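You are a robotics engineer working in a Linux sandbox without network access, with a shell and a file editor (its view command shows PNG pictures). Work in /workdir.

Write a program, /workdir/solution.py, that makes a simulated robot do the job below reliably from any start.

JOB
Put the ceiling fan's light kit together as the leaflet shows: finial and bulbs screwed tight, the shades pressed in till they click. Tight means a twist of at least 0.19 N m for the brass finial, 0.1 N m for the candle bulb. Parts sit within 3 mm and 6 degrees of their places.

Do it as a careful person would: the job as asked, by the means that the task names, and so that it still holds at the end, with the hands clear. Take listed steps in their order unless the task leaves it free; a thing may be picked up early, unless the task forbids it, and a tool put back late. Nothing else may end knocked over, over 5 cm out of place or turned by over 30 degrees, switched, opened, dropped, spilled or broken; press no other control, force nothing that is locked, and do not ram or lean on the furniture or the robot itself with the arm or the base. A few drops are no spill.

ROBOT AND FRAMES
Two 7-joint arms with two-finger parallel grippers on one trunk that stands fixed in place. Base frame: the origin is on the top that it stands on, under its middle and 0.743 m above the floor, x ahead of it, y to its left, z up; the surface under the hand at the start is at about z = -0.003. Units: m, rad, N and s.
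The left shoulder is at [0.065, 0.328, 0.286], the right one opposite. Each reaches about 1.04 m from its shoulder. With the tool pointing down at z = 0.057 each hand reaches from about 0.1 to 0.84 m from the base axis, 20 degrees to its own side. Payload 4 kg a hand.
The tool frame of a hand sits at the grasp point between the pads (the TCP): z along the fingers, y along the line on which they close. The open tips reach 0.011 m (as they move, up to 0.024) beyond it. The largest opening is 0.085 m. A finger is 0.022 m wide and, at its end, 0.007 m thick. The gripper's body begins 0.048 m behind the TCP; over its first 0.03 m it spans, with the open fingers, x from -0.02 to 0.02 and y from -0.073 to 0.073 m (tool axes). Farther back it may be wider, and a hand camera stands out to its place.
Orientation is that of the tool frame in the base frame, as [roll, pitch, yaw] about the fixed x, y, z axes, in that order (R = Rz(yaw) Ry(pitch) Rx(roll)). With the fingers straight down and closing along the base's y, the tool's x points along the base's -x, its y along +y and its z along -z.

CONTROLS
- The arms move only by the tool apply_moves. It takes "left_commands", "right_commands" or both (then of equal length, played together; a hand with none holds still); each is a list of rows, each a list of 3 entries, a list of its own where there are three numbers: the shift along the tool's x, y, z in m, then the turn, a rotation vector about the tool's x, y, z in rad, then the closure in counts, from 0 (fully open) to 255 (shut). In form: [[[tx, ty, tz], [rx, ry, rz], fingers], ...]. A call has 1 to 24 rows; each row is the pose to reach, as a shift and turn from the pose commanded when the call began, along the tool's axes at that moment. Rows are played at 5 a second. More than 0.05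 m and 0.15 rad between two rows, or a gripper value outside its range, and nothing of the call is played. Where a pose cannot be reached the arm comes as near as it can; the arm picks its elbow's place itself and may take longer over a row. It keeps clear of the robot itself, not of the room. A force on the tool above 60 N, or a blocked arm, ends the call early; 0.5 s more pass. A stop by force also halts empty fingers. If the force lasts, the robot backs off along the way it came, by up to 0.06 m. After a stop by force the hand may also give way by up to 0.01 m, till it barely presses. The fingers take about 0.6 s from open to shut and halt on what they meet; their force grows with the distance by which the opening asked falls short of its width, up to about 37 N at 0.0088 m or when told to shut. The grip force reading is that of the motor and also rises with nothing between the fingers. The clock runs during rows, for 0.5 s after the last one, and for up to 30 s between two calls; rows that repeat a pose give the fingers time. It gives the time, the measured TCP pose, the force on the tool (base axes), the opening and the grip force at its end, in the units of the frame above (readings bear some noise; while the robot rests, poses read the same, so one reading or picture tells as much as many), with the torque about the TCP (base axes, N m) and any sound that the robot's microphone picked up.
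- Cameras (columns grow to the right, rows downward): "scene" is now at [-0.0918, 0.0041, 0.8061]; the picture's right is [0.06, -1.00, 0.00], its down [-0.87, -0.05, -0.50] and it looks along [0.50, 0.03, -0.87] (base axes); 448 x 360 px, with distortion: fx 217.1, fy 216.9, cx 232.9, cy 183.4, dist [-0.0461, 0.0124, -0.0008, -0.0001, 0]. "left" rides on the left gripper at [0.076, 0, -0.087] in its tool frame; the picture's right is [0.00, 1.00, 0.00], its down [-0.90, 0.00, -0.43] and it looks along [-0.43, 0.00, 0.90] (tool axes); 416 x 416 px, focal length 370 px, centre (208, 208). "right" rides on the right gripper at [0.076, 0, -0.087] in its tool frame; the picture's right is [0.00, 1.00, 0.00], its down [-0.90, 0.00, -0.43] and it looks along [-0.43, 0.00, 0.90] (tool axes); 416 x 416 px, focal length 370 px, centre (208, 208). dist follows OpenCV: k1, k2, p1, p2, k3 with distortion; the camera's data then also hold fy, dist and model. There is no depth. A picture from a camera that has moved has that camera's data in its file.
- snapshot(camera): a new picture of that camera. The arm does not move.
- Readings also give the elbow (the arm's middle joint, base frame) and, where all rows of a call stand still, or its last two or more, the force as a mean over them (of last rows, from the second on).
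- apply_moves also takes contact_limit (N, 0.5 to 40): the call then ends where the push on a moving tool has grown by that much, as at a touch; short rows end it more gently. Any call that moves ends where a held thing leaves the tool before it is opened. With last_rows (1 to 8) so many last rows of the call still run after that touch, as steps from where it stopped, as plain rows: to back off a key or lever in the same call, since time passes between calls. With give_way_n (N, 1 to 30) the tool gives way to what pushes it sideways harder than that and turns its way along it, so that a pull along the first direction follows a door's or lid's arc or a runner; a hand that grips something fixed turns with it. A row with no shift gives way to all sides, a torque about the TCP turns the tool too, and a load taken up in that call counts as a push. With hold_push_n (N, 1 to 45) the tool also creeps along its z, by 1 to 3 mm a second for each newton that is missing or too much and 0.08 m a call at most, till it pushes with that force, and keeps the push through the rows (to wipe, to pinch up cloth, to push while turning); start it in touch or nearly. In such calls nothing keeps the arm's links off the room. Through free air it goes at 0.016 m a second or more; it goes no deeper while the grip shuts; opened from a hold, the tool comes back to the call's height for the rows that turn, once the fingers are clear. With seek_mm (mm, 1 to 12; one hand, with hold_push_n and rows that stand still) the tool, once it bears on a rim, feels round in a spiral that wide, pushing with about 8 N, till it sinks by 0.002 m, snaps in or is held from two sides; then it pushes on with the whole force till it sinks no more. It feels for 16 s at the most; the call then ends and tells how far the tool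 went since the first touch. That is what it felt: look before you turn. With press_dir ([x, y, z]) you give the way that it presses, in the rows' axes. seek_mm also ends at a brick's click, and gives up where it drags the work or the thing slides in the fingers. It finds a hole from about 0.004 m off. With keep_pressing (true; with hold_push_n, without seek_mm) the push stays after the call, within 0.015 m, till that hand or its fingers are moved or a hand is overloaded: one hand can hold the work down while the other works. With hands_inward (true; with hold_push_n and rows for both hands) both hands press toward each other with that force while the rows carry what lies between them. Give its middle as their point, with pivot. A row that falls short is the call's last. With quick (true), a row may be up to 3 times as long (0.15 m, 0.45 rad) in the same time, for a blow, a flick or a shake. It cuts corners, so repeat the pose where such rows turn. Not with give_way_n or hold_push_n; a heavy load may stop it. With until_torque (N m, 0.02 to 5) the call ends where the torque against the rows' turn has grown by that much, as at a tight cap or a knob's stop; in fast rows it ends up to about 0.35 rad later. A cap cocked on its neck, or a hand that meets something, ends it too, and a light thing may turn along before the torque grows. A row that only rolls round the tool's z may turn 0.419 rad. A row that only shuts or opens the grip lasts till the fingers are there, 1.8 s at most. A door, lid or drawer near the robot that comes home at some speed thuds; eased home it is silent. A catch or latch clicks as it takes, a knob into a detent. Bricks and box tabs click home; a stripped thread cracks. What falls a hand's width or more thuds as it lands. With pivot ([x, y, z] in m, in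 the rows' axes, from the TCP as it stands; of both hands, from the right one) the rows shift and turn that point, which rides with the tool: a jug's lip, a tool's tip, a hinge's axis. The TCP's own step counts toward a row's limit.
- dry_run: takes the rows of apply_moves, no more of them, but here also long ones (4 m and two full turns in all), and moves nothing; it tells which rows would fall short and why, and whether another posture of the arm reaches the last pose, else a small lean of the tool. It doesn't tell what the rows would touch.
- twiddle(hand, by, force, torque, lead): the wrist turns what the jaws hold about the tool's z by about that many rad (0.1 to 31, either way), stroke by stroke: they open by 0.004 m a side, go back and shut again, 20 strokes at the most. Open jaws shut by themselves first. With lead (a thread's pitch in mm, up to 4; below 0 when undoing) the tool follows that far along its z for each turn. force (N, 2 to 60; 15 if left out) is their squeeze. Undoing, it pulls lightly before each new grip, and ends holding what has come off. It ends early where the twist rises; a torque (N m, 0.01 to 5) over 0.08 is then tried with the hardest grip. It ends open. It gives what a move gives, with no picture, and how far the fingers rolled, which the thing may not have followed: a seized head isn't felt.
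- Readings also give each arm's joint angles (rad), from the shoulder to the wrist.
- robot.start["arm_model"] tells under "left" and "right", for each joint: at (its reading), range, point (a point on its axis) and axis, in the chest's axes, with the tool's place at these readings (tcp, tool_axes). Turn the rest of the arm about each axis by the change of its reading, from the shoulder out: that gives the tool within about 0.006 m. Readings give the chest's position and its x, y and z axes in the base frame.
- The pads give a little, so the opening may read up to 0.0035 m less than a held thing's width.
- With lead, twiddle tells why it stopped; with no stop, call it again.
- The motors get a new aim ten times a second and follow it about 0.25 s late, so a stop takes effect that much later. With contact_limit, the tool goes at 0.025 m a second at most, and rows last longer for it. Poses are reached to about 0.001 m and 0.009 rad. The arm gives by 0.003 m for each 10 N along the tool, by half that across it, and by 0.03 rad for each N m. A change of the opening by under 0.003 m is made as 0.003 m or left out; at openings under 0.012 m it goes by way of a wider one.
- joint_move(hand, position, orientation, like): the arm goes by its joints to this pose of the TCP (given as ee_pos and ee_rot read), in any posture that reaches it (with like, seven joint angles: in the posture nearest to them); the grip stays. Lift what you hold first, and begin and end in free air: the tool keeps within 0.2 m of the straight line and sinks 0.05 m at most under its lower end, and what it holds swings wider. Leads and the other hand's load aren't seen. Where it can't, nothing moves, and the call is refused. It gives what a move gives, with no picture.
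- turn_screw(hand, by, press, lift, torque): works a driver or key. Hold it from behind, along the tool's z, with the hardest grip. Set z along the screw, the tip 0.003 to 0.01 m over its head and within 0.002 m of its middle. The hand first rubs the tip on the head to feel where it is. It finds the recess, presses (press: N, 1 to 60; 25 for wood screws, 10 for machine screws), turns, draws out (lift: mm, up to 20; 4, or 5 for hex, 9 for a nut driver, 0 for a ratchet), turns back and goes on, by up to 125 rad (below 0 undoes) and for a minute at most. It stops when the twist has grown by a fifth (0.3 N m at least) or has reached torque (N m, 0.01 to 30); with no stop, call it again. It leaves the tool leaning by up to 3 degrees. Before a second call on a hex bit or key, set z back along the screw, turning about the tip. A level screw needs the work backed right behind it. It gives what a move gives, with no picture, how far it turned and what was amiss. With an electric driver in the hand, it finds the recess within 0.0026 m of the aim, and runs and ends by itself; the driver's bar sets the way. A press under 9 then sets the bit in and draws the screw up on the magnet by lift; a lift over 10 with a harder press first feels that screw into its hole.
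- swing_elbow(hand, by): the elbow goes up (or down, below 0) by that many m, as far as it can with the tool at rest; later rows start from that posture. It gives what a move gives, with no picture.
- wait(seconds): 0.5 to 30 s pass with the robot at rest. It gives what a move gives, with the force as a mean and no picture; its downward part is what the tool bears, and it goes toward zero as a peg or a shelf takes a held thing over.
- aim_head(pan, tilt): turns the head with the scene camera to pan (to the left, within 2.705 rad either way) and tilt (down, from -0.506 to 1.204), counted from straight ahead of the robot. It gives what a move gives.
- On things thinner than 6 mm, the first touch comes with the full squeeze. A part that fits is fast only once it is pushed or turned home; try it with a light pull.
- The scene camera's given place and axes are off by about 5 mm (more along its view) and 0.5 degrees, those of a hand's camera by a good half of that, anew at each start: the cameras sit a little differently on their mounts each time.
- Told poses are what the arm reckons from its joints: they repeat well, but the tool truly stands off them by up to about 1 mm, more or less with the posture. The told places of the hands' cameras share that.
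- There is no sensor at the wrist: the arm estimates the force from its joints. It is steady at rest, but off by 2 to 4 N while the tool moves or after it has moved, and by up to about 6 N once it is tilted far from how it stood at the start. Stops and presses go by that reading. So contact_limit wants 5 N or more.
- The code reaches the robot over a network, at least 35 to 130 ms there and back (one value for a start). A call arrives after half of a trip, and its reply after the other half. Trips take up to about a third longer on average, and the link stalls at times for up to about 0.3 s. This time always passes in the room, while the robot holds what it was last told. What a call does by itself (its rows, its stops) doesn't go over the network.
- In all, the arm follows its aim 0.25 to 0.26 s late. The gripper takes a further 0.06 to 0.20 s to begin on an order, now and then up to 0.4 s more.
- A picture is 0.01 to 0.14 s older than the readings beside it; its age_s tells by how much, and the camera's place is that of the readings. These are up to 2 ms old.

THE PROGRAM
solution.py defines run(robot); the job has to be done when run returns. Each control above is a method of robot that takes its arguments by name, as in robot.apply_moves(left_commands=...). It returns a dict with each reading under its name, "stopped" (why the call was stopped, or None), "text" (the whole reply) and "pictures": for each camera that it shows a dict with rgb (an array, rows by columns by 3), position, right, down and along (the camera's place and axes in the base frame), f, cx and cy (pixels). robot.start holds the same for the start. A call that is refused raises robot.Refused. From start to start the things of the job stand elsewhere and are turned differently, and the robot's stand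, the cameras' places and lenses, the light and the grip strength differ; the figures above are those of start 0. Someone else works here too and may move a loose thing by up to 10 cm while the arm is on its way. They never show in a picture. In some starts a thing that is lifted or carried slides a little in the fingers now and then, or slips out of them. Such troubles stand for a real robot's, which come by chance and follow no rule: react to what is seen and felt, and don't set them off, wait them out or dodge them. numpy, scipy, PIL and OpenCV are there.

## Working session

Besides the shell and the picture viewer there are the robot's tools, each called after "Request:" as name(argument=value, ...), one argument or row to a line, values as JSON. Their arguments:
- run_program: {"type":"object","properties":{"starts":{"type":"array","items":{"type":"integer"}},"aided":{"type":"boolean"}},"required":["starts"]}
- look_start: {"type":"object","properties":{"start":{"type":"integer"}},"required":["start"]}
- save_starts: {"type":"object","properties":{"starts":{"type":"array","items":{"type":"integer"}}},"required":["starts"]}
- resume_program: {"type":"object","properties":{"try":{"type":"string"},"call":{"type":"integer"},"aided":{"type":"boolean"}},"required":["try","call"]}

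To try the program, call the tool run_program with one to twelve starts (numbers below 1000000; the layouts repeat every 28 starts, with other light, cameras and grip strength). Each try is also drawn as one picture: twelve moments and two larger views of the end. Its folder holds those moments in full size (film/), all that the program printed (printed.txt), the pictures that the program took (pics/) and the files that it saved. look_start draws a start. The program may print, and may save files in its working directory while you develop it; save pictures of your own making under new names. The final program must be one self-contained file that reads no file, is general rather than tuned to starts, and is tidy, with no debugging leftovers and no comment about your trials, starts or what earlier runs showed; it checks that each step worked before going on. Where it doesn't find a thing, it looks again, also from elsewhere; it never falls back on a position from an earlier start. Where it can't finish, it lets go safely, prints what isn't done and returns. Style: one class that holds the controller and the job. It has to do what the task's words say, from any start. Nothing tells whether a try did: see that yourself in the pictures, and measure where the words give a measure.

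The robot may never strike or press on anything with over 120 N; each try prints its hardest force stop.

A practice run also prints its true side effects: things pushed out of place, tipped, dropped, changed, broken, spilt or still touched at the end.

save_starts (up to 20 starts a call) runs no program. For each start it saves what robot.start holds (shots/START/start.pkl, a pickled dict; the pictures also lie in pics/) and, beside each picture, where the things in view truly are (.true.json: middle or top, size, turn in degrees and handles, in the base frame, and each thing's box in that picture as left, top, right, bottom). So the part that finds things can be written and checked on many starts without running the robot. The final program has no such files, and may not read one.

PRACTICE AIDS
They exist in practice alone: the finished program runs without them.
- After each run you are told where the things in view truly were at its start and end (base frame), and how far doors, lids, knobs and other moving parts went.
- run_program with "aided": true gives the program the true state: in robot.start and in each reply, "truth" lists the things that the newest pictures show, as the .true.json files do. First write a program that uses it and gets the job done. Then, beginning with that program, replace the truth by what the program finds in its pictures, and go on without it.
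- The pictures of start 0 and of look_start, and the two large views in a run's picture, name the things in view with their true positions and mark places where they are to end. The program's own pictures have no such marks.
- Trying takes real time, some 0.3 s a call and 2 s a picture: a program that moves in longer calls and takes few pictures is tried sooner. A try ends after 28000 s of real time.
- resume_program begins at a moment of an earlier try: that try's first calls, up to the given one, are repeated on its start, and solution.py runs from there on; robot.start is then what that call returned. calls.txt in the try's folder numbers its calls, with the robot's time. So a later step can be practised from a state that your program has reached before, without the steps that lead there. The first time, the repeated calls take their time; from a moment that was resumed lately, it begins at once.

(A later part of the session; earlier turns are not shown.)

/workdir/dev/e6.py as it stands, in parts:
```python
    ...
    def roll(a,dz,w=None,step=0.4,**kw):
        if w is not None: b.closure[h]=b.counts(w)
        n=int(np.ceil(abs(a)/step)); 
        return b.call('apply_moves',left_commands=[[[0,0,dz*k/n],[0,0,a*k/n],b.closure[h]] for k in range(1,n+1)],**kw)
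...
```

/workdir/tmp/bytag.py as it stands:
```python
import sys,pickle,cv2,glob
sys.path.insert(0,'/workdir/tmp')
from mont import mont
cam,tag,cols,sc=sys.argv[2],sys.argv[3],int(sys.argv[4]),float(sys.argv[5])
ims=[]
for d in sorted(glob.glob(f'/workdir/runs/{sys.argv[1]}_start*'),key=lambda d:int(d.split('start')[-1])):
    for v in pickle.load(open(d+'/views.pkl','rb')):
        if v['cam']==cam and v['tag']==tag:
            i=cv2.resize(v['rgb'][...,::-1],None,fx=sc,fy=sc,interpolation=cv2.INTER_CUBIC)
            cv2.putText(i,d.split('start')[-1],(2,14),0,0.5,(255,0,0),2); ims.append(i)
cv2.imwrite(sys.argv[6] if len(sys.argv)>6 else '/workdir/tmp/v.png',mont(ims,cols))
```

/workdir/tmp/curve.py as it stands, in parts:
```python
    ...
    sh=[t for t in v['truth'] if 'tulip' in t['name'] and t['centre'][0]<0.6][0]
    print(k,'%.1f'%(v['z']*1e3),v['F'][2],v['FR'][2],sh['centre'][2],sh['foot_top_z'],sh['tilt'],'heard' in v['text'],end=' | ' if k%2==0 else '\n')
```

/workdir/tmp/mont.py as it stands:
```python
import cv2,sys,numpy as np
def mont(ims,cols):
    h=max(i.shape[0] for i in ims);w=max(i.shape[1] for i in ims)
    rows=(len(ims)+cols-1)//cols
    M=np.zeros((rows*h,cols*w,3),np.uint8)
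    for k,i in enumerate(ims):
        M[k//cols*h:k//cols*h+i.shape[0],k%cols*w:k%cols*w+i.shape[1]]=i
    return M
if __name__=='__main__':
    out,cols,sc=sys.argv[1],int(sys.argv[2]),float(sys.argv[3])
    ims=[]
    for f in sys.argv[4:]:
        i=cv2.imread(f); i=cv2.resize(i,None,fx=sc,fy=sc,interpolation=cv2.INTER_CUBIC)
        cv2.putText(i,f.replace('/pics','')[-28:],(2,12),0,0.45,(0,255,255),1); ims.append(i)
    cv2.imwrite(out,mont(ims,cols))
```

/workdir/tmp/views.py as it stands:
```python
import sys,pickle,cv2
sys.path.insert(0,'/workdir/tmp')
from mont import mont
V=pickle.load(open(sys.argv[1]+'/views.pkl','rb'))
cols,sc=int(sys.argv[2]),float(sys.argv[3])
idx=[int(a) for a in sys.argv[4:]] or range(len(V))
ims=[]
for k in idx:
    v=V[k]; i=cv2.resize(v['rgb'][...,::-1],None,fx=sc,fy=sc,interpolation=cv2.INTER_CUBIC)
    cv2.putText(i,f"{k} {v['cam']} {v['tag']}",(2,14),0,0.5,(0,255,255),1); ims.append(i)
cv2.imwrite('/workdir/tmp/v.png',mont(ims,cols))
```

Request:
run_program(
  starts=[3],
  aided=true,
)

```text
start 3: the program ran to its end; ended at 222 s after 111 calls; force stops 0; side effects: none; picture: runs/023_start3/film.png
truly, at the start (base frame, m): fan light fitter middle [0.467, 0.048, 0.039], turned -155.0 degrees; brass centre cover middle [0.282, 0.291, 0.015], turned 180.0 degrees; brass finial middle [0.199, 0.291, 0.021], turned 180.0 degrees; candle bulb middle [0.281, 0.226, 0.047], turned 180.0 degrees; candle bulb middle [0.143, 0.091, 0.014], turned 99.0 degrees; candle bulb middle [0.079, 0.186, 0.014], turned -51.0 degrees; candle bulb middle [0.229, 0.117, 0.019], turned 60.0 degrees; amber tulip shade middle [0.894, 0.22, 0.045], turned -124.0 degrees; amber tulip shade middle [0.753, 0.205,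 0.045], turned 103.0 degrees; amber tulip shade middle [0.814, 0.054, 0.045], turned 166.0 degrees; amber tulip shade middle [0.69, 0.069, 0.045], turned -141.0 degrees; fan light leaflet middle [0.542, -0.239, 0.131], turned 162.0 degrees; bulb board middle [0.246, 0.212, 0.009], turned 180.0 degrees; shade board middle [0.766, 0.133, 0.001], turned 166.0 degrees
truly, at the end (base frame, m): fan light fitter middle [0.457, 0.059, 0.039], turned -162.0 degrees; brass centre cover middle [0.457, 0.06, 0.056], turned 176.0 degrees; brass finial middle [0.376, 0.231, 0.011], turned -64.0 degrees; candle bulb middle [0.498, 0.142, 0.095], turned 176.0 degrees; candle bulb middle [0.143, 0.091, 0.014], turned 98.0 degrees; candle bulb middle [0.079, 0.186, 0.014], turned -51.0 degrees; candle bulb middle [0.229, 0.116, 0.019], turned 60.0 degrees; amber tulip shade middle [0.894, 0.22, 0.045], turned -124.0 degrees; amber tulip shade middle [0.753, 0.205, 0.045], turned 103.0 degrees; amber tulip shade middle [0.814, 0.054, 0.045], turned 166.0 degrees; amber tulip shade middle [0.69, 0.069, 0.045], turned -141.0 degrees; bulb board middle [0.246, 0.212, 0.009], turned 180.0 degrees; fan light leaflet middle [0.542, -0.239, 0.131], turned 162.0 degrees; shade board middle [0.766, 0.133, 0.001], turned 166.0 degrees
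-1.4  0.  82.3] [0.3, -2.0, -1.2] ['the right tool went since the first touch: [-0.0008, -0.0003, -0.0334]', 'stopped in row 4 (right hand): it sank and bears again, or is held from two sides; the commanded pose is now the measured one'] [([0.468, 0.048, 0.056], 0, 180.0)] [([0.467, 0.048, 0.039], 0, -155.0)]
cover 0 -2.5 19.4s 0.1112 [-0.9  7.2 82.4] [-5.8, -1.8, 6.7] ['the right tool went since the first touch: [-0.001, 0.0066, -0.0006]'] [([0.467, 0.055, 0.056], 0, 180.0)] [([0.466, 0.054, 0.039], 0, -159.0)]
cover -2 2 4.5s 0.116 [ 1.1 -1.8 82.5] [-0.6, -2.8, 0.5] ['the right tool went since the first touch: [0.0, -0.0012, -0.0332]', 'stopped in row 4 (right hand): it sank and bears again, or is held from two sides; the commanded pose is now the measured one'] [([0.466, 0.054, 0.056], 0, 180.0)] [([0.467, 0.054, 0.039], 0, -159.0)]
candle 2.5 0 17.8s 0.1222 [ -5.8   1.7 114.3] [-2.0, -4.9, 8.0] ['the right tool went since the first touch: [-0.0061, 0.0011, -0.0006]'] [([0.502, 0.14, 0.094], 1, 180.0)] [([0.474, 0.051, 0.041], 1, -153.0)]
candle 0 -2.5 6.6s 0.1235 [ -0.7  -1.2 115.3] [-0.7, -2.6, -2.2] ['the right tool went since the first touch: [0.0021, 0.0, -0.008]', 'stopped in row 4 (right hand): it sank and bears again, or is held from two sides; the commanded pose is now the measured one'] [([0.509, 0.15, 0.095], 0, 177.0)] [([0.466, 0.068, 0.039], 0, -163.0)]
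candle -2 2 7.2s 0.1245 [ -3.9  -2.6 115.5] [-2.4, -1.1, -2.3] ['the right tool went since the first touch: [-0.0042, -0.0033, -0.0086]', 'stopped in row 4 (right hand): it sank and bears again, or is held from two sides; the commanded pose is now the measured one'] [([0.508, 0.154, 0.095], 0, 176.0)] [([0.467, 0.071, 0.039], 0, -161.0)]
refused right [0.192  0.2821 0.2303] [ 1.5864  0.5025  0.0125  1.7793  1.1854  0.4921 -1.659 ] it found no way there; nothing moved
finial 2.5 0 17.2s 0.1054 [ -5.6  -6.2 102.3] [3.0, -5.5, 5.5] ['the right tool went since the first touch: [-0.0042, -0.0071, -0.0029]'] [([0.464, 0.064, 0.093], 0, -179.0)] [([0.464, 0.064, 0.039], 0, -157.0)]
finial 0 -2.5 17.0s 0.1028 [ -1.1  -5.7 102.1] [1.6, 1.6, -1.1] ['the right tool went since the first touch: [-0.0012, -0.0058, -0.0005]'] [([0.458, 0.059, 0.093], 0, -179.0)] [([0.458, 0.059, 0.039], 0, -157.0)]
finial -2 2 17.0s 0.1023 [ -3.8   3.7 106.7] [-1.6, -0.7, -2.5] ['the right tool went since the first touch: [-0.0042, 0.0029, 0.005]'] [([0.449, 0.066, 0.098], 1, -179.0)] [([0.457, 0.059, 0.039], 0, -162.0)]
```

```bash
cd /workdir
python3 - <<'EOF'
import pickle
V=pickle.load(open('/workdir/runs/023_start3/views.pkl','rb'))
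print([k for k,v in enumerate(V) if v['cam']!='scene'])
m=pickle.load(open('/workdir/shots/0/start.pkl','rb'))['arm_model']
for h in m:
    for k,v in m[h].items(): print(h,k,v)
EOF
python3 tmp/views.py runs/023_start3 3 1.2 2 15 28
```

```text
[2, 6, 10, 15, 19, 23, 28, 32, 36]
left at [1.91585, -0.58783, 1.37514, 1.71828, 0.57631, 1.55456, 2.55324]
left range [[-3.05433, 3.05433], [-2.19911, 2.19911], [-3.05433, 3.05433], [0.03491, 2.53073], [-3.05433, 3.05433], [-2.04204, 2.04204], [-3.05433, 3.05433]]
left point [[0.06, 0.33, -0.1283], [0.0651, 0.3282, 0.0], [0.1105, 0.4358, 0.1751], [0.147, 0.5411, 0.3536], [0.3174, 0.4209, 0.3539], [0.4054, 0.3619, 0.3522], [0.4055, 0.3618, 0.1848]]
left axis [[0.0, 0.0, -1.0], [0.9411, -0.3382, 0.0], [0.1876, 0.5218, 0.8322], [0.4591, 0.7024, -0.5439], [0.8314, -0.5555, -0.0156], [0.5556, 0.8315, 0.0012], [0.0012, 0.0006, -1.0]]
left slides [False, False, False, False, False, False, False]
left tcp [0.4057, 0.3619, 0.0427]
left tool_axes [[-1.0, 0.0007, -0.0012], [0.0007, 1.0, 0.0006], [0.0012, 0.0006, -1.0]]
right at [0.56095, 0.26564, -0.20019, 1.53973, 0.05376, 1.34076, 2.37504]
right range [[-3.05433, 3.05433], [-2.19911, 2.19911], [-3.05433, 3.05433], [0.03491, 2.53073], [-3.05433, 3.05433], [-2.04204, 2.04204], [-3.05433, 3.05433]]
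right point [[0.06, -0.33, -0.1283], [0.0629, -0.3346, 0.0], [0.113, -0.3106, 0.203], [0.1554, -0.2765, 0.4064], [0.2973, -0.1311, 0.3593], [0.3715, -0.0594, 0.3353], [0.3715, -0.0592, 0.1678]]
right axis [[0.0, 0.0, 1.0], [-0.532, 0.8468, 0.0], [-0.2223, -0.1397, -0.9649], [-0.6839, 0.7278, 0.0522], [-0.7015, -0.6755, 0.2272], [-0.6936, 0.7203, 0.0], [-0.0006, -0.0005, 1.0]]
right slides [False, False, False, False, False, False, False]
right tcp [0.3715, -0.0591, 0.0258]
right tool_axes [[-1.0, 0.0, -0.0006], [0.0, 1.0, 0.0005], [0.0006, 0.0005, -1.0]]
```

View /workdir/tmp/v.png

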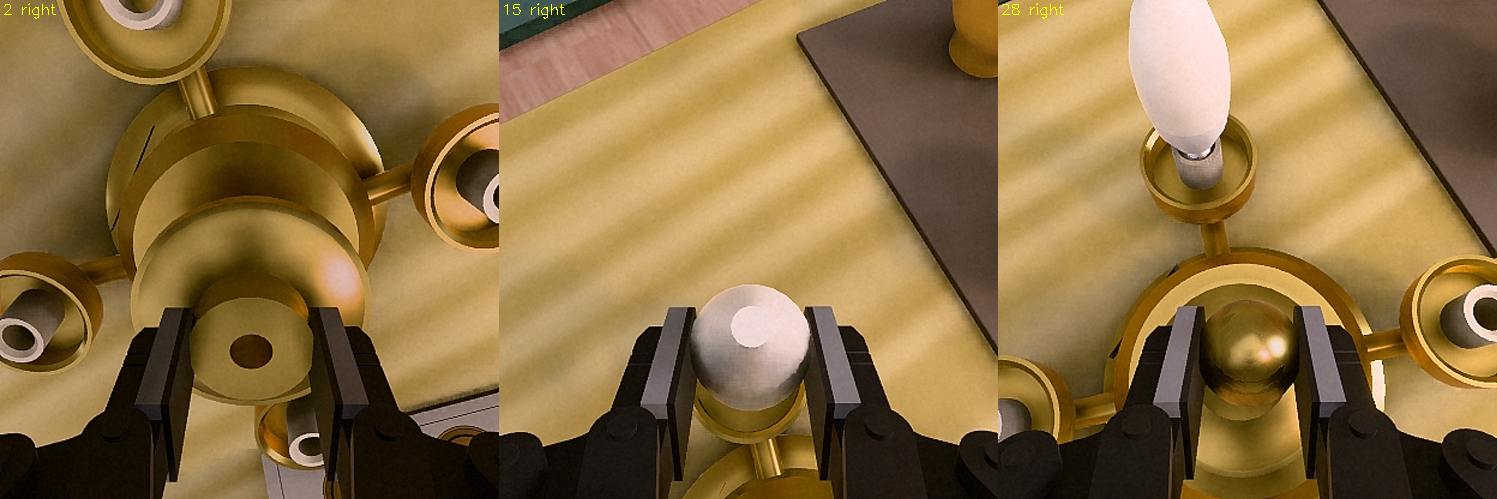

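```bash
cd /workdir
python3 tmp/bytag.py 008 scene scene 4 0.9 tmp/v1.png; python3 - <<'EOF'
import pickle,json
for st in [0,1,2,3,4,5,6,7,8,9,10,12,13]:
    T=json.load(open(f'/workdir/shots/{st}/pics/000_scene.true.json'))['things']
    print(st,[(t['name'][-7:],t['centre'],t['size'],t['yaw']) for t in T if 'leaflet' in t['name'] or 'fitter' in t['name'] or 'bulb board' in t['name']])
V=pickle.load(open('/workdir/runs/008_start0/views.pkl','rb'))
print([(v['cam'],v['tag'],round(v['f'],1)) for v in V]); print({k:v for k,v in V[0].items() if k not in('rgb','truth')})
V=pickle.load(open('/workdir/runs/005_start3/views.pkl','rb'))
print([(v['cam'],v['tag'],round(v['f'],1)) for v in V])
EOF
```

```text
0 [(' fitter', [0.435, 0.011, 0.037], [0.174, 0.174, 0.079], 92.0), ('leaflet', [0.412, -0.238, 0.13], [0.42, 0.193, 0.265], 175.0), ('b board', [0.252, 0.183, 0.008], [0.151, 0.235, 0.021], 175.0)]
1 [(' fitter', [0.464, 0.133, 0.039], [0.192, 0.192, 0.087], -30.0), ('leaflet', [0.392, -0.174, 0.128], [0.42, 0.193, 0.265], -170.0), ('b board', [0.218, 0.21, 0.006], [0.166, 0.26, 0.023], -175.0)]
2 [(' fitter', [0.506, 0.117, 0.041], [0.19, 0.19, 0.086], -163.0), ('leaflet', [0.62, -0.144, 0.131], [0.42, 0.193, 0.265], -179.0), ('b board', [0.265, 0.243, 0.009], [0.164, 0.256, 0.023], -177.0)]
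3 [(' fitter', [0.467, 0.048, 0.039], [0.182, 0.182, 0.083], -155.0), ('leaflet', [0.542, -0.239, 0.131], [0.42, 0.193, 0.265], 162.0), ('b board', [0.246, 0.212, 0.009], [0.158, 0.246, 0.022], 180.0)]
4 [(' fitter', [0.424, 0.008, 0.038], [0.176, 0.176, 0.08], -177.0), ('leaflet', [0.372, -0.243, 0.131], [0.42, 0.193, 0.265], 171.0), ('b board', [0.237, 0.17, 0.009], [0.152, 0.238, 0.021], 176.0)]
5 [(' fitter', [0.465, 0.08, 0.041], [0.185, 0.185, 0.084], -176.0), ('leaflet', [0.407, -0.224, 0.132], [0.42, 0.193, 0.265], -178.0), ('b board', [0.26, 0.206, 0.01], [0.16, 0.25, 0.022], 174.0)]
6 [(' fitter', [0.486, 0.102, 0.034], [0.182, 0.182, 0.083], 85.0), ('leaflet', [0.503, -0.171, 0.125], [0.42, 0.193, 0.265], 165.0), ('b board', [0.286, 0.221, 0.003], [0.157, 0.246, 0.022], -180.0)]
7 [(' fitter', [0.528, 0.113, 0.034], [0.189, 0.189, 0.086], -94.0), ('leaflet', [0.555, -0.147, 0.124], [0.42, 0.193, 0.265], -171.0), ('b board', [0.265, 0.253, 0.002], [0.164, 0.256, 0.022], 178.0)]
8 [(' fitter', [0.484, 0.023, 0.039], [0.186, 0.186, 0.085], -106.0), ('leaflet', [0.548, -0.252, 0.129], [0.42, 0.193, 0.265], -174.0), ('b board', [0.246, 0.185, 0.007], [0.161, 0.252, 0.022], 175.0)]
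9 [(' fitter', [0.482, 0.105, 0.033], [0.188, 0.188, 0.085], -110.0), ('leaflet', [0.464, -0.201, 0.123], [0.42, 0.193, 0.265], -179.0), ('b board', [0.237, 0.231, 0.002], [0.163, 0.254, 0.022], 180.0)]
10 [(' fitter', [0.525, 0.158, 0.043], [0.194, 0.194, 0.088], -171.0), ('leaflet', [0.619, -0.128, 0.131], [0.42, 0.193, 0.265], -178.0), ('b board', [0.272, 0.254, 0.01], [0.168, 0.263, 0.023], -174.0)]
12 [(' fitter', [0.531, 0.192, 0.038], [0.181, 0.181, 0.082], -55.0), ('leaflet', [0.533, -0.08, 0.13], [0.42, 0.193, 0.265], -169.0), ('b board', [0.27, 0.275, 0.008], [0.157, 0.245, 0.022], -174.0)]
13 [(' fitter', [0.497, -0.001, 0.037], [0.196, 0.196, 0.089], 89.0), ('leaflet', [0.405, -0.236, 0.125], [0.42, 0.193, 0.265], 170.0), ('b board', [0.233, 0.206, 0.005], [0.17, 0.265, 0.023], 176.0)]
[('scene', '', 217.1), ('left', 'shades', 370.5), ('left', 'mid', 370.5), ('left', 'board', 370.5), ('left', 'fit-150', 370.5), ('left', 'fit-30', 370.5), ('left', 'fit80', 370.5), ('left', 'shade', 370.5), ('left', 'shadeside', 370.5), ('right', 'board', 370.5), ('right', 'finial', 370.5), ('right', 'bulb', 370.5), ('right', 'fit-60', 370.5), ('right', 'fit60', 370.5), ('right', 'fit150', 370.5)]
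{'position': array([-0.0918,  0.0041,  0.8061]), 'right': array([ 0.0596, -0.9982,  0.    ]), 'down': array([-0.8658, -0.0517, -0.4977]), 'along': array([ 0.4968,  0.0297, -0.8674]), 'f': 217.1, 'cx': 232.9, 'cy': 183.4, 'fy': 216.9, 'dist': array([-0.0461,  0.0124, -0.0008, -0.0001,  0.    ]), 'model': 'radial', 'age_s': 0.036, 'tag': '', 'cam': 'scene'}
[('scene', '', 228.0), ('left', 'shades', 370.5), ('left', 'shade', 370.5), ('left', 'mid', 370.5), ('left', 'fit-150', 370.5), ('left', 'fit-90', 370.5), ('left', 'fit-30', 370.5), ('left', 'fit30', 370.5), ('left', 'fit80', 370.5), ('left', 'fitside', 370.5), ('right', 'board', 370.5), ('right', 'board', 370.5), ('right', 'board', 370.5), ('right', 'fingers', 370.5), ('right', 'fingers', 370.5), ('right', 'fingers', 370.5)]Traceback (most recent call last):
  File "/workdir/tmp/bytag.py", line 11, in <module>
    cv2.imwrite(sys.argv[6] if len(sys.argv)>6 else '/workdir/tmp/v.png',mont(ims,cols))
                                                                         ~~~~^^^^^^^^^^
  File "/workdir/tmp/mont.py", line 3, in mont
    h=max(i.shape[0] for i in ims);w=max(i.shape[1] for i in ims)
ValueError: max() iterable argument is empty
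```

View /workdir/tmp/v1.png

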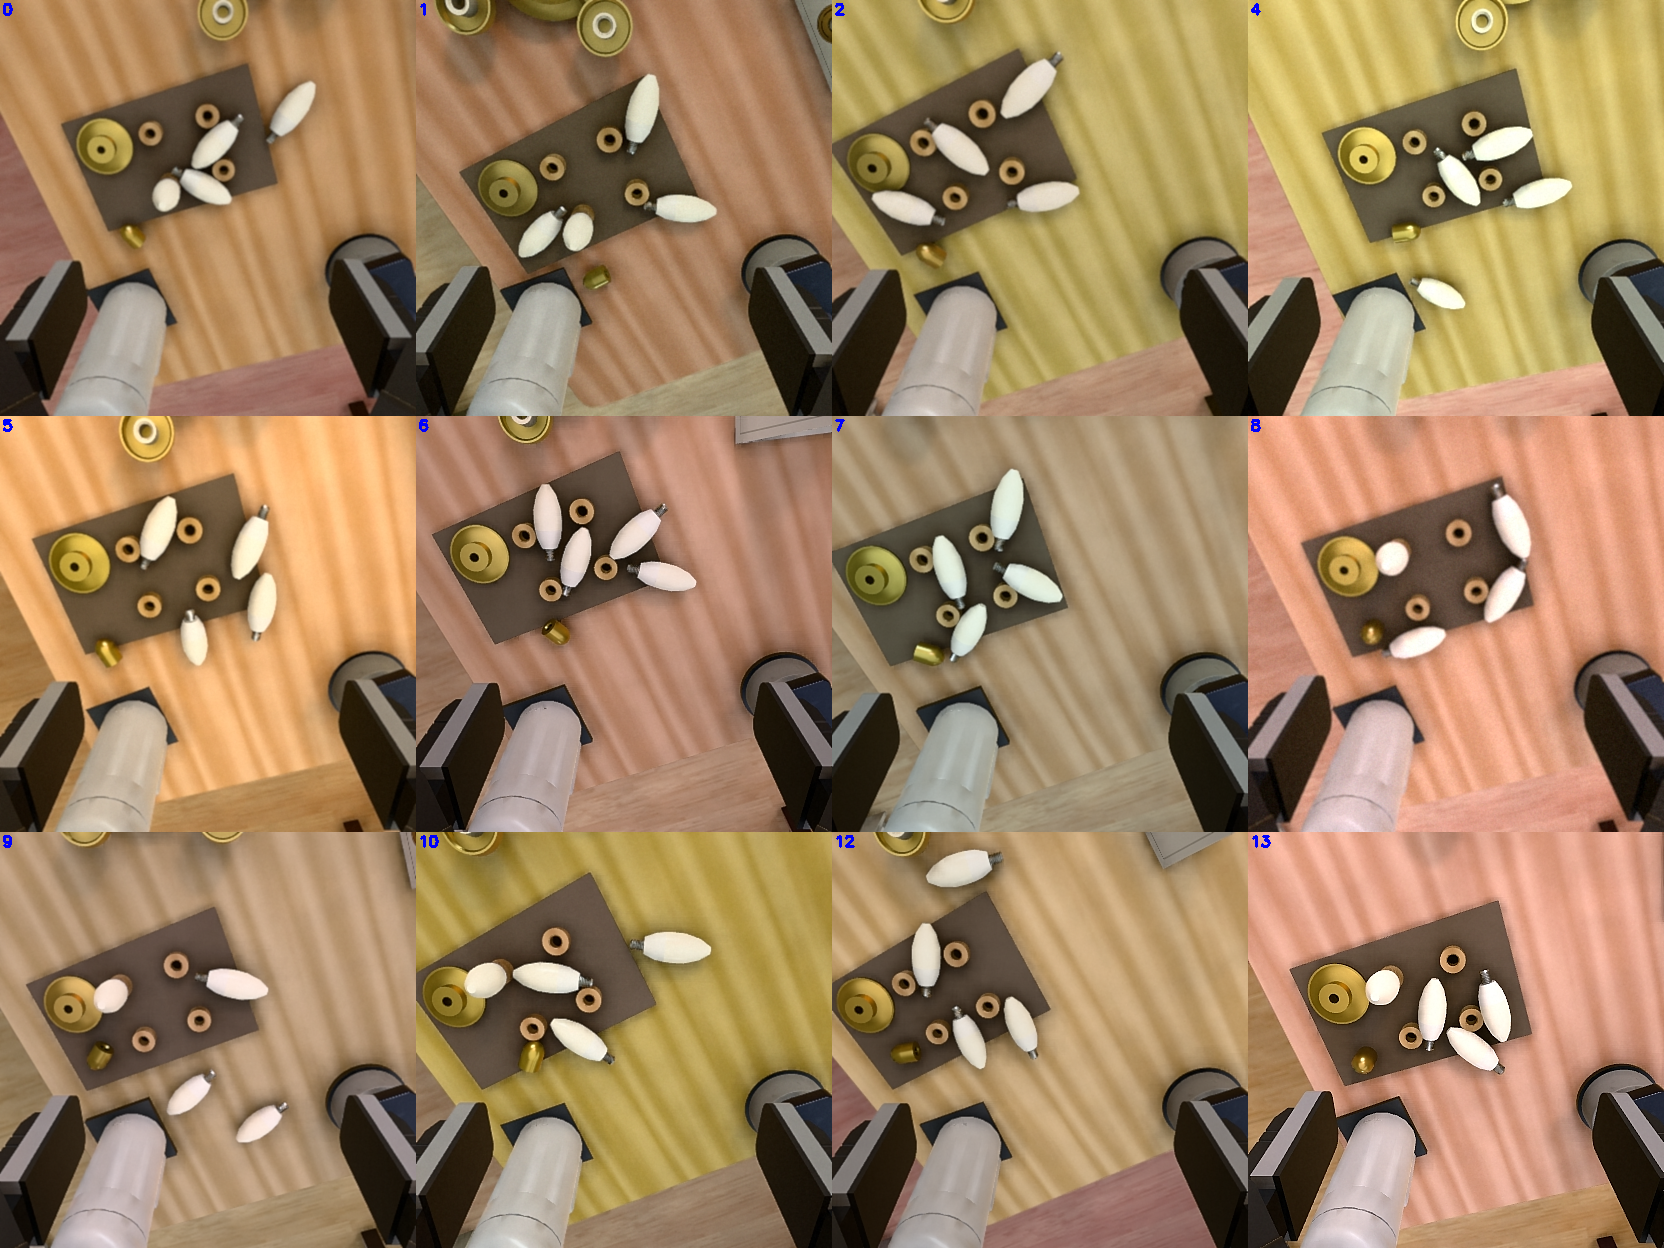

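```bash
cd /workdir; python3 tmp/bytag.py 008 scene "" 4 0.85 tmp/v1.png
```

```text
(no output)
```

View /workdir/tmp/v1.png

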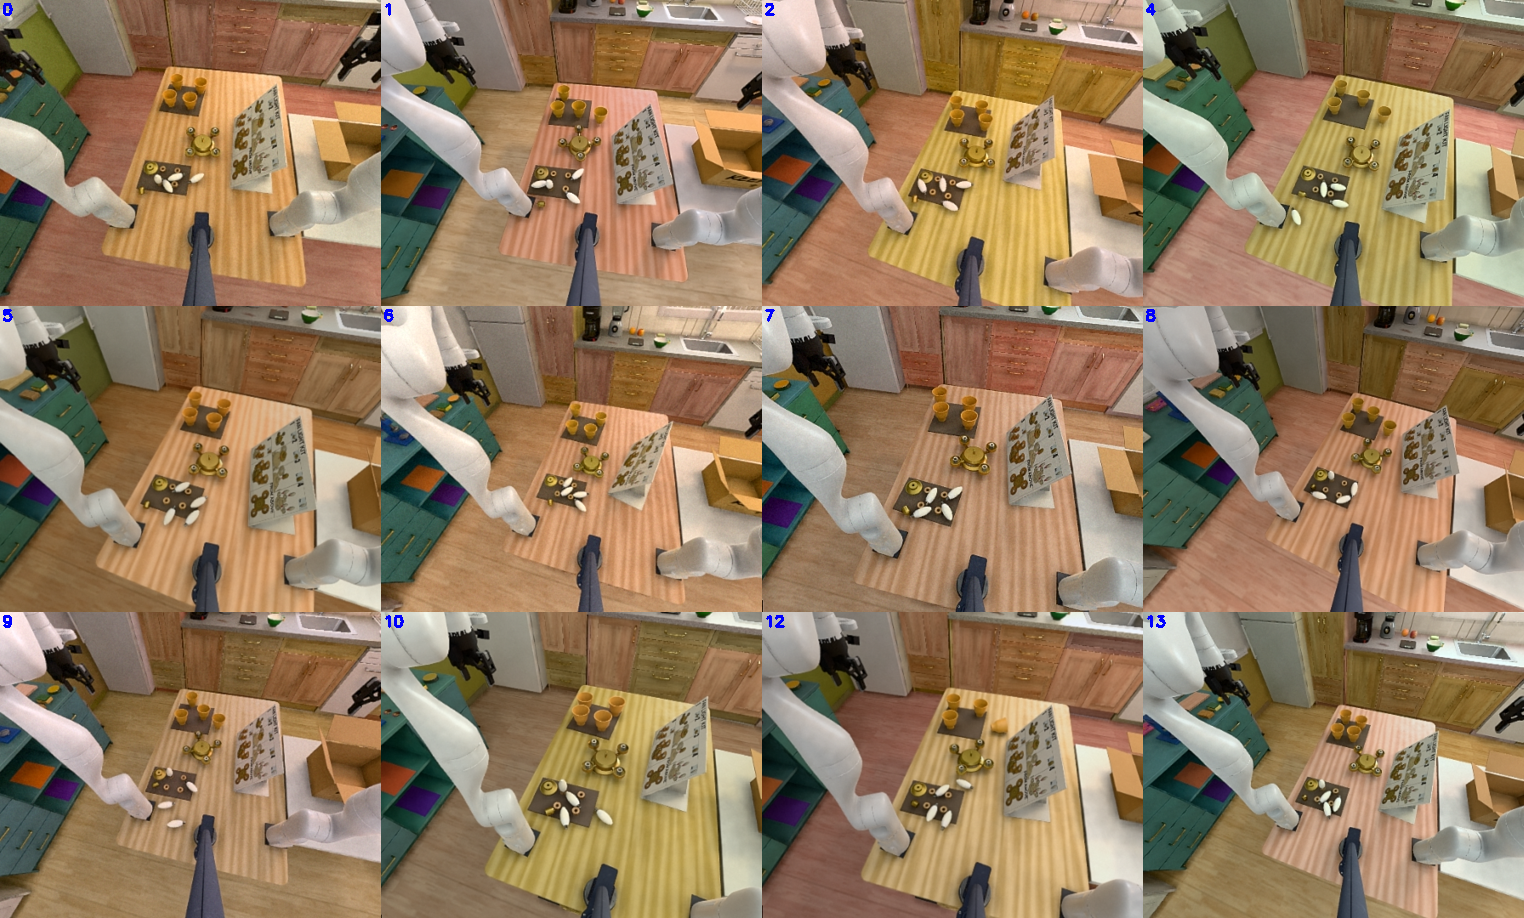

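```bash
mkdir -p /workdir/src; cd /workdir; cat > src/a_head.py <<'EOF'
"""Puts a ceiling fan's light kit together: cover, finial, four bulbs, four shades.

Every part is a solid of revolution. Parts are found by matching their outlines to the
edges in the hands' pictures. One hand fetches a part and sets it in while the other
watches; then one hand holds the fitter while the other screws, or presses till the click.
"""
import itertools
from types import SimpleNamespace as Record

import cv2
import numpy as np
from scipy.spatial.transform import Rotation

HANDS = ('left', 'right')
OTHER = {'left': 'right', 'right': 'left'}
UP = np.array([0.0, 0.0, 1.0])

# Sections as (radius, height) in mm for a kit of scale 1, from below outward, up and inward.
SECTION = {name: np.array(points) / 1000 for name, points in {
    'hub': [(0, 0), (62, 0), (62, 3), (50, 12), (50, 40), (44.2, 48), (4, 48), (4, 84), (0, 84)],
    'cup': [(0, 37), (26, 37), (26, 54), (24, 54), (22.5, 52), (22.5, 41), (10.8, 41), (10.8, 64),
            (6, 64), (6, 48), (0, 48)],
    'cover': [(5, 0), (36, 0), (36, 3), (33, 6), (17, 11), (17, 22), (5, 22), (5, 0)],
    'finial': [(0, 13), (4.5, 13), (4.5, 0), (13, 0), (13, 22), (10, 30), (4, 35), (0, 35)],
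    'bulb': [(0, 0), (5.5, 0), (5.5, 15), (8.7, 15), (13.8, 27), (15.4, 37), (16, 48), (15, 60),
             (10.7, 75), (3.7, 86), (0, 86)],
    'shade': [(18, 0), (21, 0), (21, 15), (28.5, 24), (34, 34), (37.3, 62), (43, 84), (40, 84),
              (34.3, 62), (31, 34), (18, 15), (18, 0)],
    'holder': [(6, 0), (13, 0), (13, 16), (6, 16), (6, 0)],
}.items()}
CUP_CIRCLE = 0.0942
LEAFLET = np.array([[-0.21, 0, 0], [0.21, 0, 0], [0.21, -0.134, 0.265], [-0.21, -0.134, 0.265]])

CAMERA_AT = np.array([0.076, 0, -0.087])
CAMERA_AXES = np.array([[0, -0.9026, -0.4305], [1, 0, 0], [0, -0.4305, 0.9026]])


def unit(v):
    return v / (np.linalg.norm(v, axis=-1, keepdims=True) + 1e-12)


def turn(vector):
    return cv2.Rodrigues(np.asarray(vector, float))[0]


def rotation_vector(matrix):
    return Rotation.from_matrix(matrix).as_rotvec()


def level(angle):
    return np.stack([np.cos(angle), np.sin(angle), np.zeros_like(angle, float)], -1)


def frame(z, x):
    """Axes with the given z, and with x as near to the given one as can be."""
    z = unit(z)
    x = unit(x - z * (z @ x))
    return np.column_stack([x, np.cross(z, x), z])


def around(count):
    return np.arange(count) * 2 * np.pi / count


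def tip_reach(width):
    """How far the finger tips reach beyond the TCP at this opening."""
    return np.sqrt(0.0571 ** 2 - (width / 2 - 0.0054) ** 2) - 0.0324


def hand_balls(width):
    """Balls (x, y, z, radius in the tool frame) that stand for a hand; the pads come first."""
    tip, half = tip_reach(width), width / 2
    balls = [(x, side * (half + 0.0035), tip - z, 0.0035) for side in (-1, 1)
             for x in (-0.008, 0, 0.008) for z in (0.003, 0.011, 0.019, 0.027, 0.035)]
    for side in (-1, 1):
        balls += [(0, side * (half + 0.011), tip - 0.036, 0.011),
                  (0, side * (half + 0.018), tip - 0.052, 0.017),
                  (0, side * (0.04 + width / 6), -0.068, 0.022)]
    return np.array(balls + [(0, 0, -0.076, 0.028), (0, 0, -0.11, 0.045), (0, 0, -0.16, 0.047),
                             (0.076, 0, -0.095, 0.033), (0.055, 0, -0.13, 0.03)])


class LightKit:
EOF
cat > src/c_see.py <<'EOF'

    # ------------------------------------------------------------------ shapes

    def thing(self, kind, p, R):
        return Record(kind=kind, p=np.array(p, float), R=R, score=0.0, misses=0)

    def height(self, kind):
        return SECTION[kind][:, 1].max() * self.scale if kind in SECTION else 0.1

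    def radius(self, kind):
        return SECTION[kind][:, 0].max() * self.scale

    def middle(self, thing):
        return thing.p + thing.R[:, 2] * self.height(thing.kind) / 2

    def seat(self, index, rise=0.0, fitter=None):
        """A point on the axis of cup 0 to 3, or of the stud (None), in the kit's own scale."""
        fitter = fitter or self.fitter
        out = 0 if index is None else CUP_CIRCLE * level(index * np.pi / 2)
        return fitter.p + fitter.R @ (out + rise * UP) * self.scale

    def solids(self, thing):
        """The solids of revolution, as (section, origin, axes), that make up a thing."""
        if thing.kind == 'fitter':
            parts = [('hub', None, 0)] + [('cup', k, 0) for k in range(4)]
            parts += [(kind, k, rise) for (kind, k), rise in self.mounted.items()]
            return [(SECTION[kind] * self.scale, self.seat(k, rise, thing), thing.R)
                    for kind, k, rise in parts]
        return [(SECTION[thing.kind] * self.scale, thing.p, thing.R)] if thing.kind in SECTION else []

    def cones(self, things):
        """All faces of the things: origins, axes, and the section's first and last points."""
        rows = [np.hstack([np.tile(np.r_[p, R[:, 2]], (len(section) - 1, 1)), section[:-1], section[1:]])
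                for thing in things for section, p, R in self.solids(thing)]
        return np.split(np.vstack(rows + [np.zeros((0, 10))]), [3, 6, 8], axis=1)

    def outline(self, thing, eye, spacing):
        """Points on the contours and creases of a thing as seen from eye, with their tangents."""
        if thing.kind == 'leaflet':
            sides = np.roll(LEAFLET, -1, 0) - LEAFLET
            points = LEAFLET + np.linspace(0.03, 0.97, 20)[:, None, None] * sides
            return points.reshape(-1, 3) @ thing.R.T + thing.p, np.tile(unit(sides), (20, 1)) @ thing.R.T
        points, tangents = [], []
        for section, p, R in self.solids(thing):
            local = R.T @ (eye - p)
            away, bearing = np.hypot(*local[:2]), np.arctan2(local[1], local[0])
            steps = np.diff(section, axis=0)
            dr, dh = unit(steps).T
            swing, base = dh * away, -dh * section[:-1, 0] - dr * (local[2] - section[:-1, 1])
            for i, (r, h) in enumerate(section[:-1]):
                if abs(base[i]) < swing[i]:
                    count = int(np.ceil(np.hypot(*steps[i]) / spacing))
                    along = section[i] + (np.arange(count)[:, None] + 0.5) / count * steps[i]
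                    for out in level(bearing + np.array([-1, 1]) * np.arccos(-base[i] / swing[i])):
                        plane = np.array([out, UP]) @ R.T
                        points.append(p + along @ plane)
                        tangents.append(np.tile([dr[i], dh[i]] @ plane, (count, 1)))
                if i == 0:
                    continue
                angles = around(max(8, int(2 * np.pi * r / spacing)))
                before, after = (swing[i - 1:i + 1, None] * np.cos(angles) + base[i - 1:i + 1, None]) > 0
                bend = np.arctan2(dr[i - 1] * dh[i] - dh[i - 1] * dr[i], dr[i - 1] * dr[i] + dh[i - 1] * dh[i])
                angles = bearing + angles[(before != after) & (bend > 0) | before & after & (bend > 0.75)]
                points.append(p + (r * level(angles) + h * UP) @ R.T)
                tangents.append(level(angles + np.pi / 2) @ R.T)
        return np.vstack(points), np.vstack(tangents)

    def hidden(self, points, eye, things, balls):
        """Which of the points the things or the balls hide from the eye."""
        rays = unit(eye - points)
        far = np.linalg.norm(eye - points, axis=1)[:, None]
        to_ball = balls[:, :3] - points[:, None]
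        t = np.einsum('pbk,pk->pb', to_ball, rays)
        missed = np.sum(to_ball ** 2, 2) - t ** 2
        hit = ((missed < (balls[:, 3] + 0.002) ** 2) & (t > 0) & (t < far)).any(1)
        origin, axis, first, last = self.cones(things)
        dr, dh = unit(last - first).T
        start = points[:, None] - origin
        h0, h1 = np.einsum('pck,ck->pc', start, axis), rays @ axis.T
        xx, xd, dd = np.sum(start ** 2, 2) - h0 ** 2, np.einsum('pck,pk->pc', start, rays) - h0 * h1, 1 - h1 ** 2
        e0, e1 = dh * first[:, 0] + dr * (h0 - first[:, 1]), dr * h1
        a, b = dh ** 2 * dd - e1 ** 2, dh ** 2 * xd - e0 * e1
        square = e0 ** 2 * dd - 2 * e0 * e1 * xd + e1 ** 2 * xx - dh ** 2 * (xx * dd - xd ** 2)
        for sign in (-1, 1):
            t = (sign * np.abs(dh) * np.sqrt(np.abs(square)) - b) / (a + 1e-15)
            r = np.sqrt(np.abs(xx + 2 * t * xd + t * t * dd)) - first[:, 0]
            h = h0 + t * h1 - first[:, 1]
            along = r * dr + h * dh
            hit |= ((np.abs(r * dh - h * dr) < 1e-6) & (along > 0) & (t > 0.003) & (t < far)
                    & (along < np.linalg.norm(last - first, axis=1))).any(1)
        return hit

    # ------------------------------------------------------------------ pictures

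    def develop(self, camera, picture, balls):
        """A view: the picture made ready for edge finding, with its camera's data."""
        rgb, f = picture['rgb'], picture['f']
        centre = np.array([picture['cx'], picture['cy']]) - 0.5
        if 'dist' in picture:
            lens = np.array([[f, 0, centre[0]], [0, picture['fy'], centre[1]], [0, 0, 1]])
            rgb = cv2.undistort(rgb, lens, np.array(picture['dist']))
        rgb = cv2.GaussianBlur(rgb.astype(np.float32), (0, 0), 0.8)
        at = np.array(picture['position'])
        balls = balls[np.linalg.norm(balls[:, :3] - at, axis=1) > balls[:, 3] + 0.02]
        return Record(camera=camera, rgb=rgb, image=np.log(rgb + 40), f=f, centre=centre, at=at, balls=balls,
                      axes=np.column_stack([picture[k] for k in ('right', 'down', 'along')]), ridges=None)

    def eye(self, view):
        mount = self.mount[view.camera]
        return view.at + view.axes @ mount[:3], view.axes @ turn(mount[3:])

    def project(self, view, points):
        eye, axes = self.eye(view)
        local = (points - eye) @ axes
        return local[..., :2] / np.maximum(local[..., 2:], 0.01) * view.f + view.centre

    @staticmethod
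    def inside(view, pixels):
        return ((pixels > 2) & (pixels < np.array(view.rgb.shape[1::-1]) - 3)).all(-1)

    @staticmethod
    def sample(image, pixels):
        return cv2.remap(image, pixels.astype(np.float32), None, cv2.INTER_LINEAR,
                         borderMode=cv2.BORDER_REPLICATE)

    def contour(self, thing, view, others, pitch=5):
        """The outline's points that a view shows: in space, in pixels, and their normals there."""
        eye = self.eye(view)[0]
        points, tangents = self.outline(thing, eye, pitch * np.linalg.norm(eye - self.middle(thing)) / view.f)
        pixels = self.project(view, points)
        normals = unit(self.project(view, points + 1e-4 * tangents) - pixels)[:, ::-1] * [1, -1]
        seen = self.inside(view, pixels)
        seen[seen] = ~self.hidden(points[seen], eye, [thing] + [t for t in others if t is not thing], view.balls)
        return points[seen], pixels[seen], normals[seen]

    def edges(self, view, pixels, normals, reach):
        """How far along each normal the likeliest edge lies, and how clear it is (0 to 1)."""
        steps = np.arange(-np.ceil(reach) - 1, np.ceil(reach) + 1.1, 0.5)
        line = pixels[:, None] + steps[:, None] * normals[:, None]
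        side = normals[:, None, ::-1] * [1, -1]
        left, right = self.sample(view.image, line - side), self.sample(view.image, line + side)
        both = (left + right) / 2
        slope = np.linalg.norm(both[:, 2:] - both[:, :-2], axis=2)
        askew = np.linalg.norm(right - left, axis=2)[:, 2:-2] / 2
        before, peak, after = slope[:, :-2], slope[:, 1:-1], slope[:, 2:]
        clear = np.maximum(peak - 1.5 * askew - 0.005, 0) * (peak >= before) * (peak >= after)
        clear /= clear + 0.025
        best = np.arange(len(pixels)), np.argmax(clear * np.exp(-0.5 * (steps[2:-2] / reach) ** 2), 1)
        shift = 0.25 * (before - after)[best] / np.minimum((before - 2 * peak + after)[best], -1e-6)
        return steps[2:-2][best[1]] + np.clip(shift, -0.25, 0.25), clear[best]

    def match(self, thing, views, others):
        """The share of a thing's outline that lies on edges in the views."""
        marks = [np.zeros(6)]
        for view in views:
            _, pixels, normals = self.contour(thing, view, others, 3)
            if len(pixels):
                slack = 0.8 + 0.0007 * view.f / np.linalg.norm(view.at - thing.p)
                off, clear = self.edges(view, pixels, normals, slack)
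                marks.append(clear * np.exp(-0.5 * (off / slack) ** 2))
        return float(np.concatenate(marks).mean())

    def fit(self, free, views, others=(), reaches=(6, 4, 3, 2, 1.5), calibrate=False):
        """Moves things till their outlines lie on the views' edges.

        free pairs each thing with how far it is likely to be off along and about its own axes.
        Each view may be off a little as a whole, since the arm is. With calibrate, the cameras'
        mounts and the kit's scale are fitted too.
        """
        things = [thing for thing, _ in free]
        others = things + [t for t in others if all(t is not u for u in things)]
        first_view, first_mount = 6 * len(free), 6 * len(free) + 3 * len(views)
        loose = np.r_[np.ravel([spread for _, spread in free]), np.full(3 * len(views), 0.0005),
                      np.r_[np.tile([0.003, 0.003, 0.006, 0.006, 0.006, 0.006], 2), 0.04] * calibrate]
        moved = np.zeros(len(loose))
        if calibrate:
            moved[first_mount:-1] = np.r_[self.mount['left'], self.mount['right']] / loose[first_mount:-1]
        views = [Record(**vars(view)) for view in views]
        for reach in reaches:
            rows, offs, weights = [], [], []
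            for (i, thing), (j, view) in itertools.product(enumerate(things), enumerate(views)):
                points, pixels, normals = self.contour(thing, view, others, 4)
                if not len(points):
                    continue
                off, clear = self.edges(view, pixels, normals, reach)
                eye, axes = self.eye(view)
                local = (points - eye) @ axes
                pull = np.column_stack([normals, -np.sum(normals * local[:, :2], 1) / local[:, 2]])
                pull *= view.f / local[:, 2:]
                world = pull @ axes.T
                row = np.zeros((len(points), len(loose)))
                row[:, 6 * i:6 * i + 3] = world @ thing.R
                row[:, 6 * i + 3:6 * i + 6] = np.cross(points - self.middle(thing), world) @ thing.R
                row[:, first_view + 3 * j:first_view + 3 * j + 3] = -world
                k = first_mount + 6 * (view.camera == 'right')
                row[:, k:k + 6] = -np.hstack([pull, np.cross(local, pull)])
                row[:, -1] = np.sum(world * (points - thing.p), 1)
                rows.append(row * loose)
                offs.append(off)
                weights.append(clear)
            if not rows:
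                return
            rows, offs, weights = np.vstack(rows), np.concatenate(offs), np.concatenate(weights)
            step = np.zeros(len(loose))
            for spread in np.array([1, 0.6, 0.4, 0.3, 0.3]) * reach:
                weighted = rows.T * (weights / (1 + ((offs - rows @ step) / spread) ** 2) ** 2 / reach)
                step = np.linalg.solve(weighted @ rows + np.eye(len(loose)), weighted @ offs - moved)
            moved += step
            step *= loose
            for thing, change in zip(things, step[:first_view].reshape(-1, 6)):
                middle = self.middle(thing) + thing.R @ change[:3]
                thing.R = thing.R @ turn(change[3:])
                thing.p = thing.p + middle - self.middle(thing)
            for view, change in zip(views, step[first_view:first_mount].reshape(-1, 3)):
                view.at = view.at + change
            for hand, change in zip(HANDS, step[first_mount:-1].reshape(2, 6)):
                self.mount[hand] = self.mount[hand] + change
            self.scale *= 1 + step[-1]
EOF
cat > dev/off.py <<'EOF'
"""offline helpers"""
import pickle,json,glob,time,sys,os
os.environ['OMP_NUM_THREADS']='1'; os.environ['OPENBLAS_NUM_THREADS']='1'
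sys.path.insert(0,'/workdir/tmp')
from mont import mont
_src=''.join(open(f).read() for f in sorted(glob.glob('/workdir/src/*.py'))); open('/workdir/tmp/all.py','w').write(_src)
exec(compile(_src,'/workdir/tmp/all.py','exec'))
cv2.setNumThreads(1)
np.set_printoptions(precision=4,suppress=True,linewidth=170)
STARTS=[0,1,2,4,5,6,7,8,9,10,12,13]
def truth(st): return json.load(open(f'/workdir/shots/{st}/pics/000_scene.true.json'))['things']
def bare():
    k=LightKit.__new__(LightKit); k.scale=1.0; k.mounted={}; k.mount={c:np.zeros(6) for c in ('left','right','scene')}; k.table=0.0; k.loose=[]; k.fitter=None; k.leaflet=None
    return k
def dev(k,v):
    if 'tool' in v:
        b=hand_balls(v.get('width',0.085)); b[:,:3]=b[:,:3]@v['tool'][1].T+v['tool'][0]
    else: b=np.zeros((0,4))
    w=k.develop(v['cam'],v,b); w.tag=v['tag']; w.raw=v['rgb']; w.truth=v.get('truth'); return w
def load(st,run='008'):
    k=bare(); T=truth(st); k.scale=T[0]['size'][0]/0.185; k.table=T[0]['foot_top_z'][0]
    k.fitter=k.thing('fitter',np.r_[T[0]['centre'][:2],k.table],turn(UP*np.radians(T[0]['yaw']+45)))
    return k,[dev(k,v) for v in pickle.load(open(f'/workdir/runs/{run}_start{st}/views.pkl','rb'))],T
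def draw(k,view,things,z=2,crop=None,size=None,label=''):
    im=cv2.resize(view.raw[...,::-1],None,fx=z,fy=z,interpolation=cv2.INTER_CUBIC)
    for t in things:
        _,px,_=k.contour(t,view,things,3)
        for u in (px+0.5)*z-0.5: cv2.circle(im,(int(round(u[0])),int(round(u[1]))),1 if z>=2 else 0,{'bulb':(0,0,255),'holder':(0,255,0)}.get(t.kind,(255,0,0)),-1)
    if crop is not None:
        c=(k.project(view,crop[0])+0.5)*z; r=int(crop[1]*view.f/np.linalg.norm(view.at-crop[0])*z)
        im=cv2.getRectSubPix(im,(2*r,2*r),(float(c[0]),float(c[1])))
    if size: im=cv2.resize(im,(size,size),interpolation=cv2.INTER_AREA)
    cv2.putText(im,label,(2,14),0,0.5,(255,255,0),2)
    return im
FLAT=[0.01,0.01,0.01,0,0,0.1]
EOF
cat > tmp/t1.py <<'EOF'
exec(open('/workdir/dev/off.py').read())
ims=[]; out={}
for st in STARTS:
    k,V,T=load(st); s=k.scale; p=k.fitter.p.copy(); W=[v for v in V if v.tag.startswith(('fit','mid'))]
    t=time.time(); k.fit([(k.fitter,FLAT)],W,reaches=(10,8,6,5,4,3,2,2,1.5),calibrate=True)
    print(st,np.round((k.fitter.p-p)*1e3,1),'s %.3f %.3f'%(k.scale,s),np.round(k.mount['left']*1e3,1),np.round(k.mount['right']*1e3,1),['%.2f'%k.match(k.fitter,[v],[]) for v in W],'%.1fs'%(time.time()-t))
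    out[st]=(k.mount,k.scale,k.fitter.p,k.fitter.R)
    if st in(0,10): ims+=[draw(k,v,[k.fitter],3,(k.middle(k.fitter),0.15),750) for v in (W[1],W[-2])]
cv2.imwrite('/workdir/tmp/v.png',mont(ims,2)); pickle.dump(out,open('/workdir/tmp/cal.pkl','wb'))
EOF
python3 tmp/t1.py
```

```text
0 [ 0.  -0.5  0.7] s 0.937 0.941 [ 0.   2.4 -5.3 -2.   2.5  5.2] [-2.5 -1.2 -1.7  0.6 -2.5 -2.3] ['0.56', '0.64', '0.63', '0.64', '0.70', '0.71', '0.73'] 0.8s
1 [0.2 0.1 0.2] s 1.033 1.038 [ 0.6  0.6  0.9 -1.1 -1.4 -3.5] [ 0.3  2.9 -3.5  3.2 -2.   1.2] ['0.66', '0.66', '0.66', '0.68', '0.61', '0.65', '0.65'] 0.8s
2 [-0.4  0.3  0.6] s 1.035 1.027 [-0.9  2.3  4.7  3.9 -0.2  0.5] [-1.1  3.   2.9 -0.7 -1.  -1.3] ['0.64', '0.67', '0.61', '0.66', '0.72', '0.74', '0.71'] 0.8s
4 [0.1 0.2 1.7] s 0.954 0.951 [-0.2  0.4  5.1  3.8 -0.6 -3.6] [-2.8 -0.5 -3.4  1.6 -4.2  0.6] ['0.65', '0.69', '0.69', '0.67', '0.66', '0.69', '0.68'] 0.8s
5 [-0.6  0.4 -0.4] s 0.991 1.000 [-1.3  1.1  3.6  3.   0.2  4.3] [-1.7 -2.3  0.4  2.   3.1 -5. ] ['0.62', '0.62', '0.61', '0.61', '0.62', '0.68', '0.66'] 0.8s
6 [-0.9  0.1  0.7] s 0.975 0.984 [-1.7  0.3 -0.3  1.1  0.9  2.6] [-1.5 -0.3 -1.8 -2.1  1.  -0.5] ['0.70', '0.68', '0.70', '0.69', '0.66', '0.69', '0.71'] 0.8s
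7 [-0.9  0.3  0.2] s 1.023 1.022 [ 1.5 -1.   6.4  1.1 -2.2 -4.6] [-0.5  3.3  1.   0.9  0.4  3.7] ['0.68', '0.66', '0.67', '0.68', '0.62', '0.63', '0.61'] 0.8s
8 [-0.1  0.1  0.1] s 1.002 1.005 [-1.6  3.4  0.2  3.1  5.1  1.2] [ 1.4  0.7 -0.5  4.9  6.2  0.2] ['0.55', '0.58', '0.60', '0.61', '0.65', '0.69', '0.70'] 0.8s
9 [0.1 0.1 0.8] s 1.013 1.016 [-1.8  1.6  0.5 -0.3  2.6  2.4] [-1.2 -0.5  0.2  3.9 -1.2 -1.3] ['0.67', '0.67', '0.66', '0.68', '0.70', '0.73', '0.73'] 0.8s
10 [-0.4  0.5  0.5] s 1.051 1.049 [-0.1  0.6  3.3  0.7  0.1 -1.5] [-0.8  0.3  3.9  0.  -0.7  2. ] ['0.69', '0.68', '0.67', '0.69', '0.70', '0.72', '0.72'] 0.8s
12 [0.3 0.2 0. ] s 0.976 0.978 [-1.  -0.2  3.1  0.4 -5.   6.7] [-1.9 -1.1  1.3  2.4  1.7 -5.5] ['0.67', '0.70', '0.70', '0.70', '0.73'] 0.6s
13 [ 0.8  0.8 -0.6] s 1.059 1.059 [-2.7  1.7  1.8 -5.4 -3.7 -1. ] [ 2.5 -1.7  3.5  1.9  2.9  4.2] ['0.68', '0.66', '0.71', '0.69', '0.69', '0.69', '0.69'] 0.8s
```

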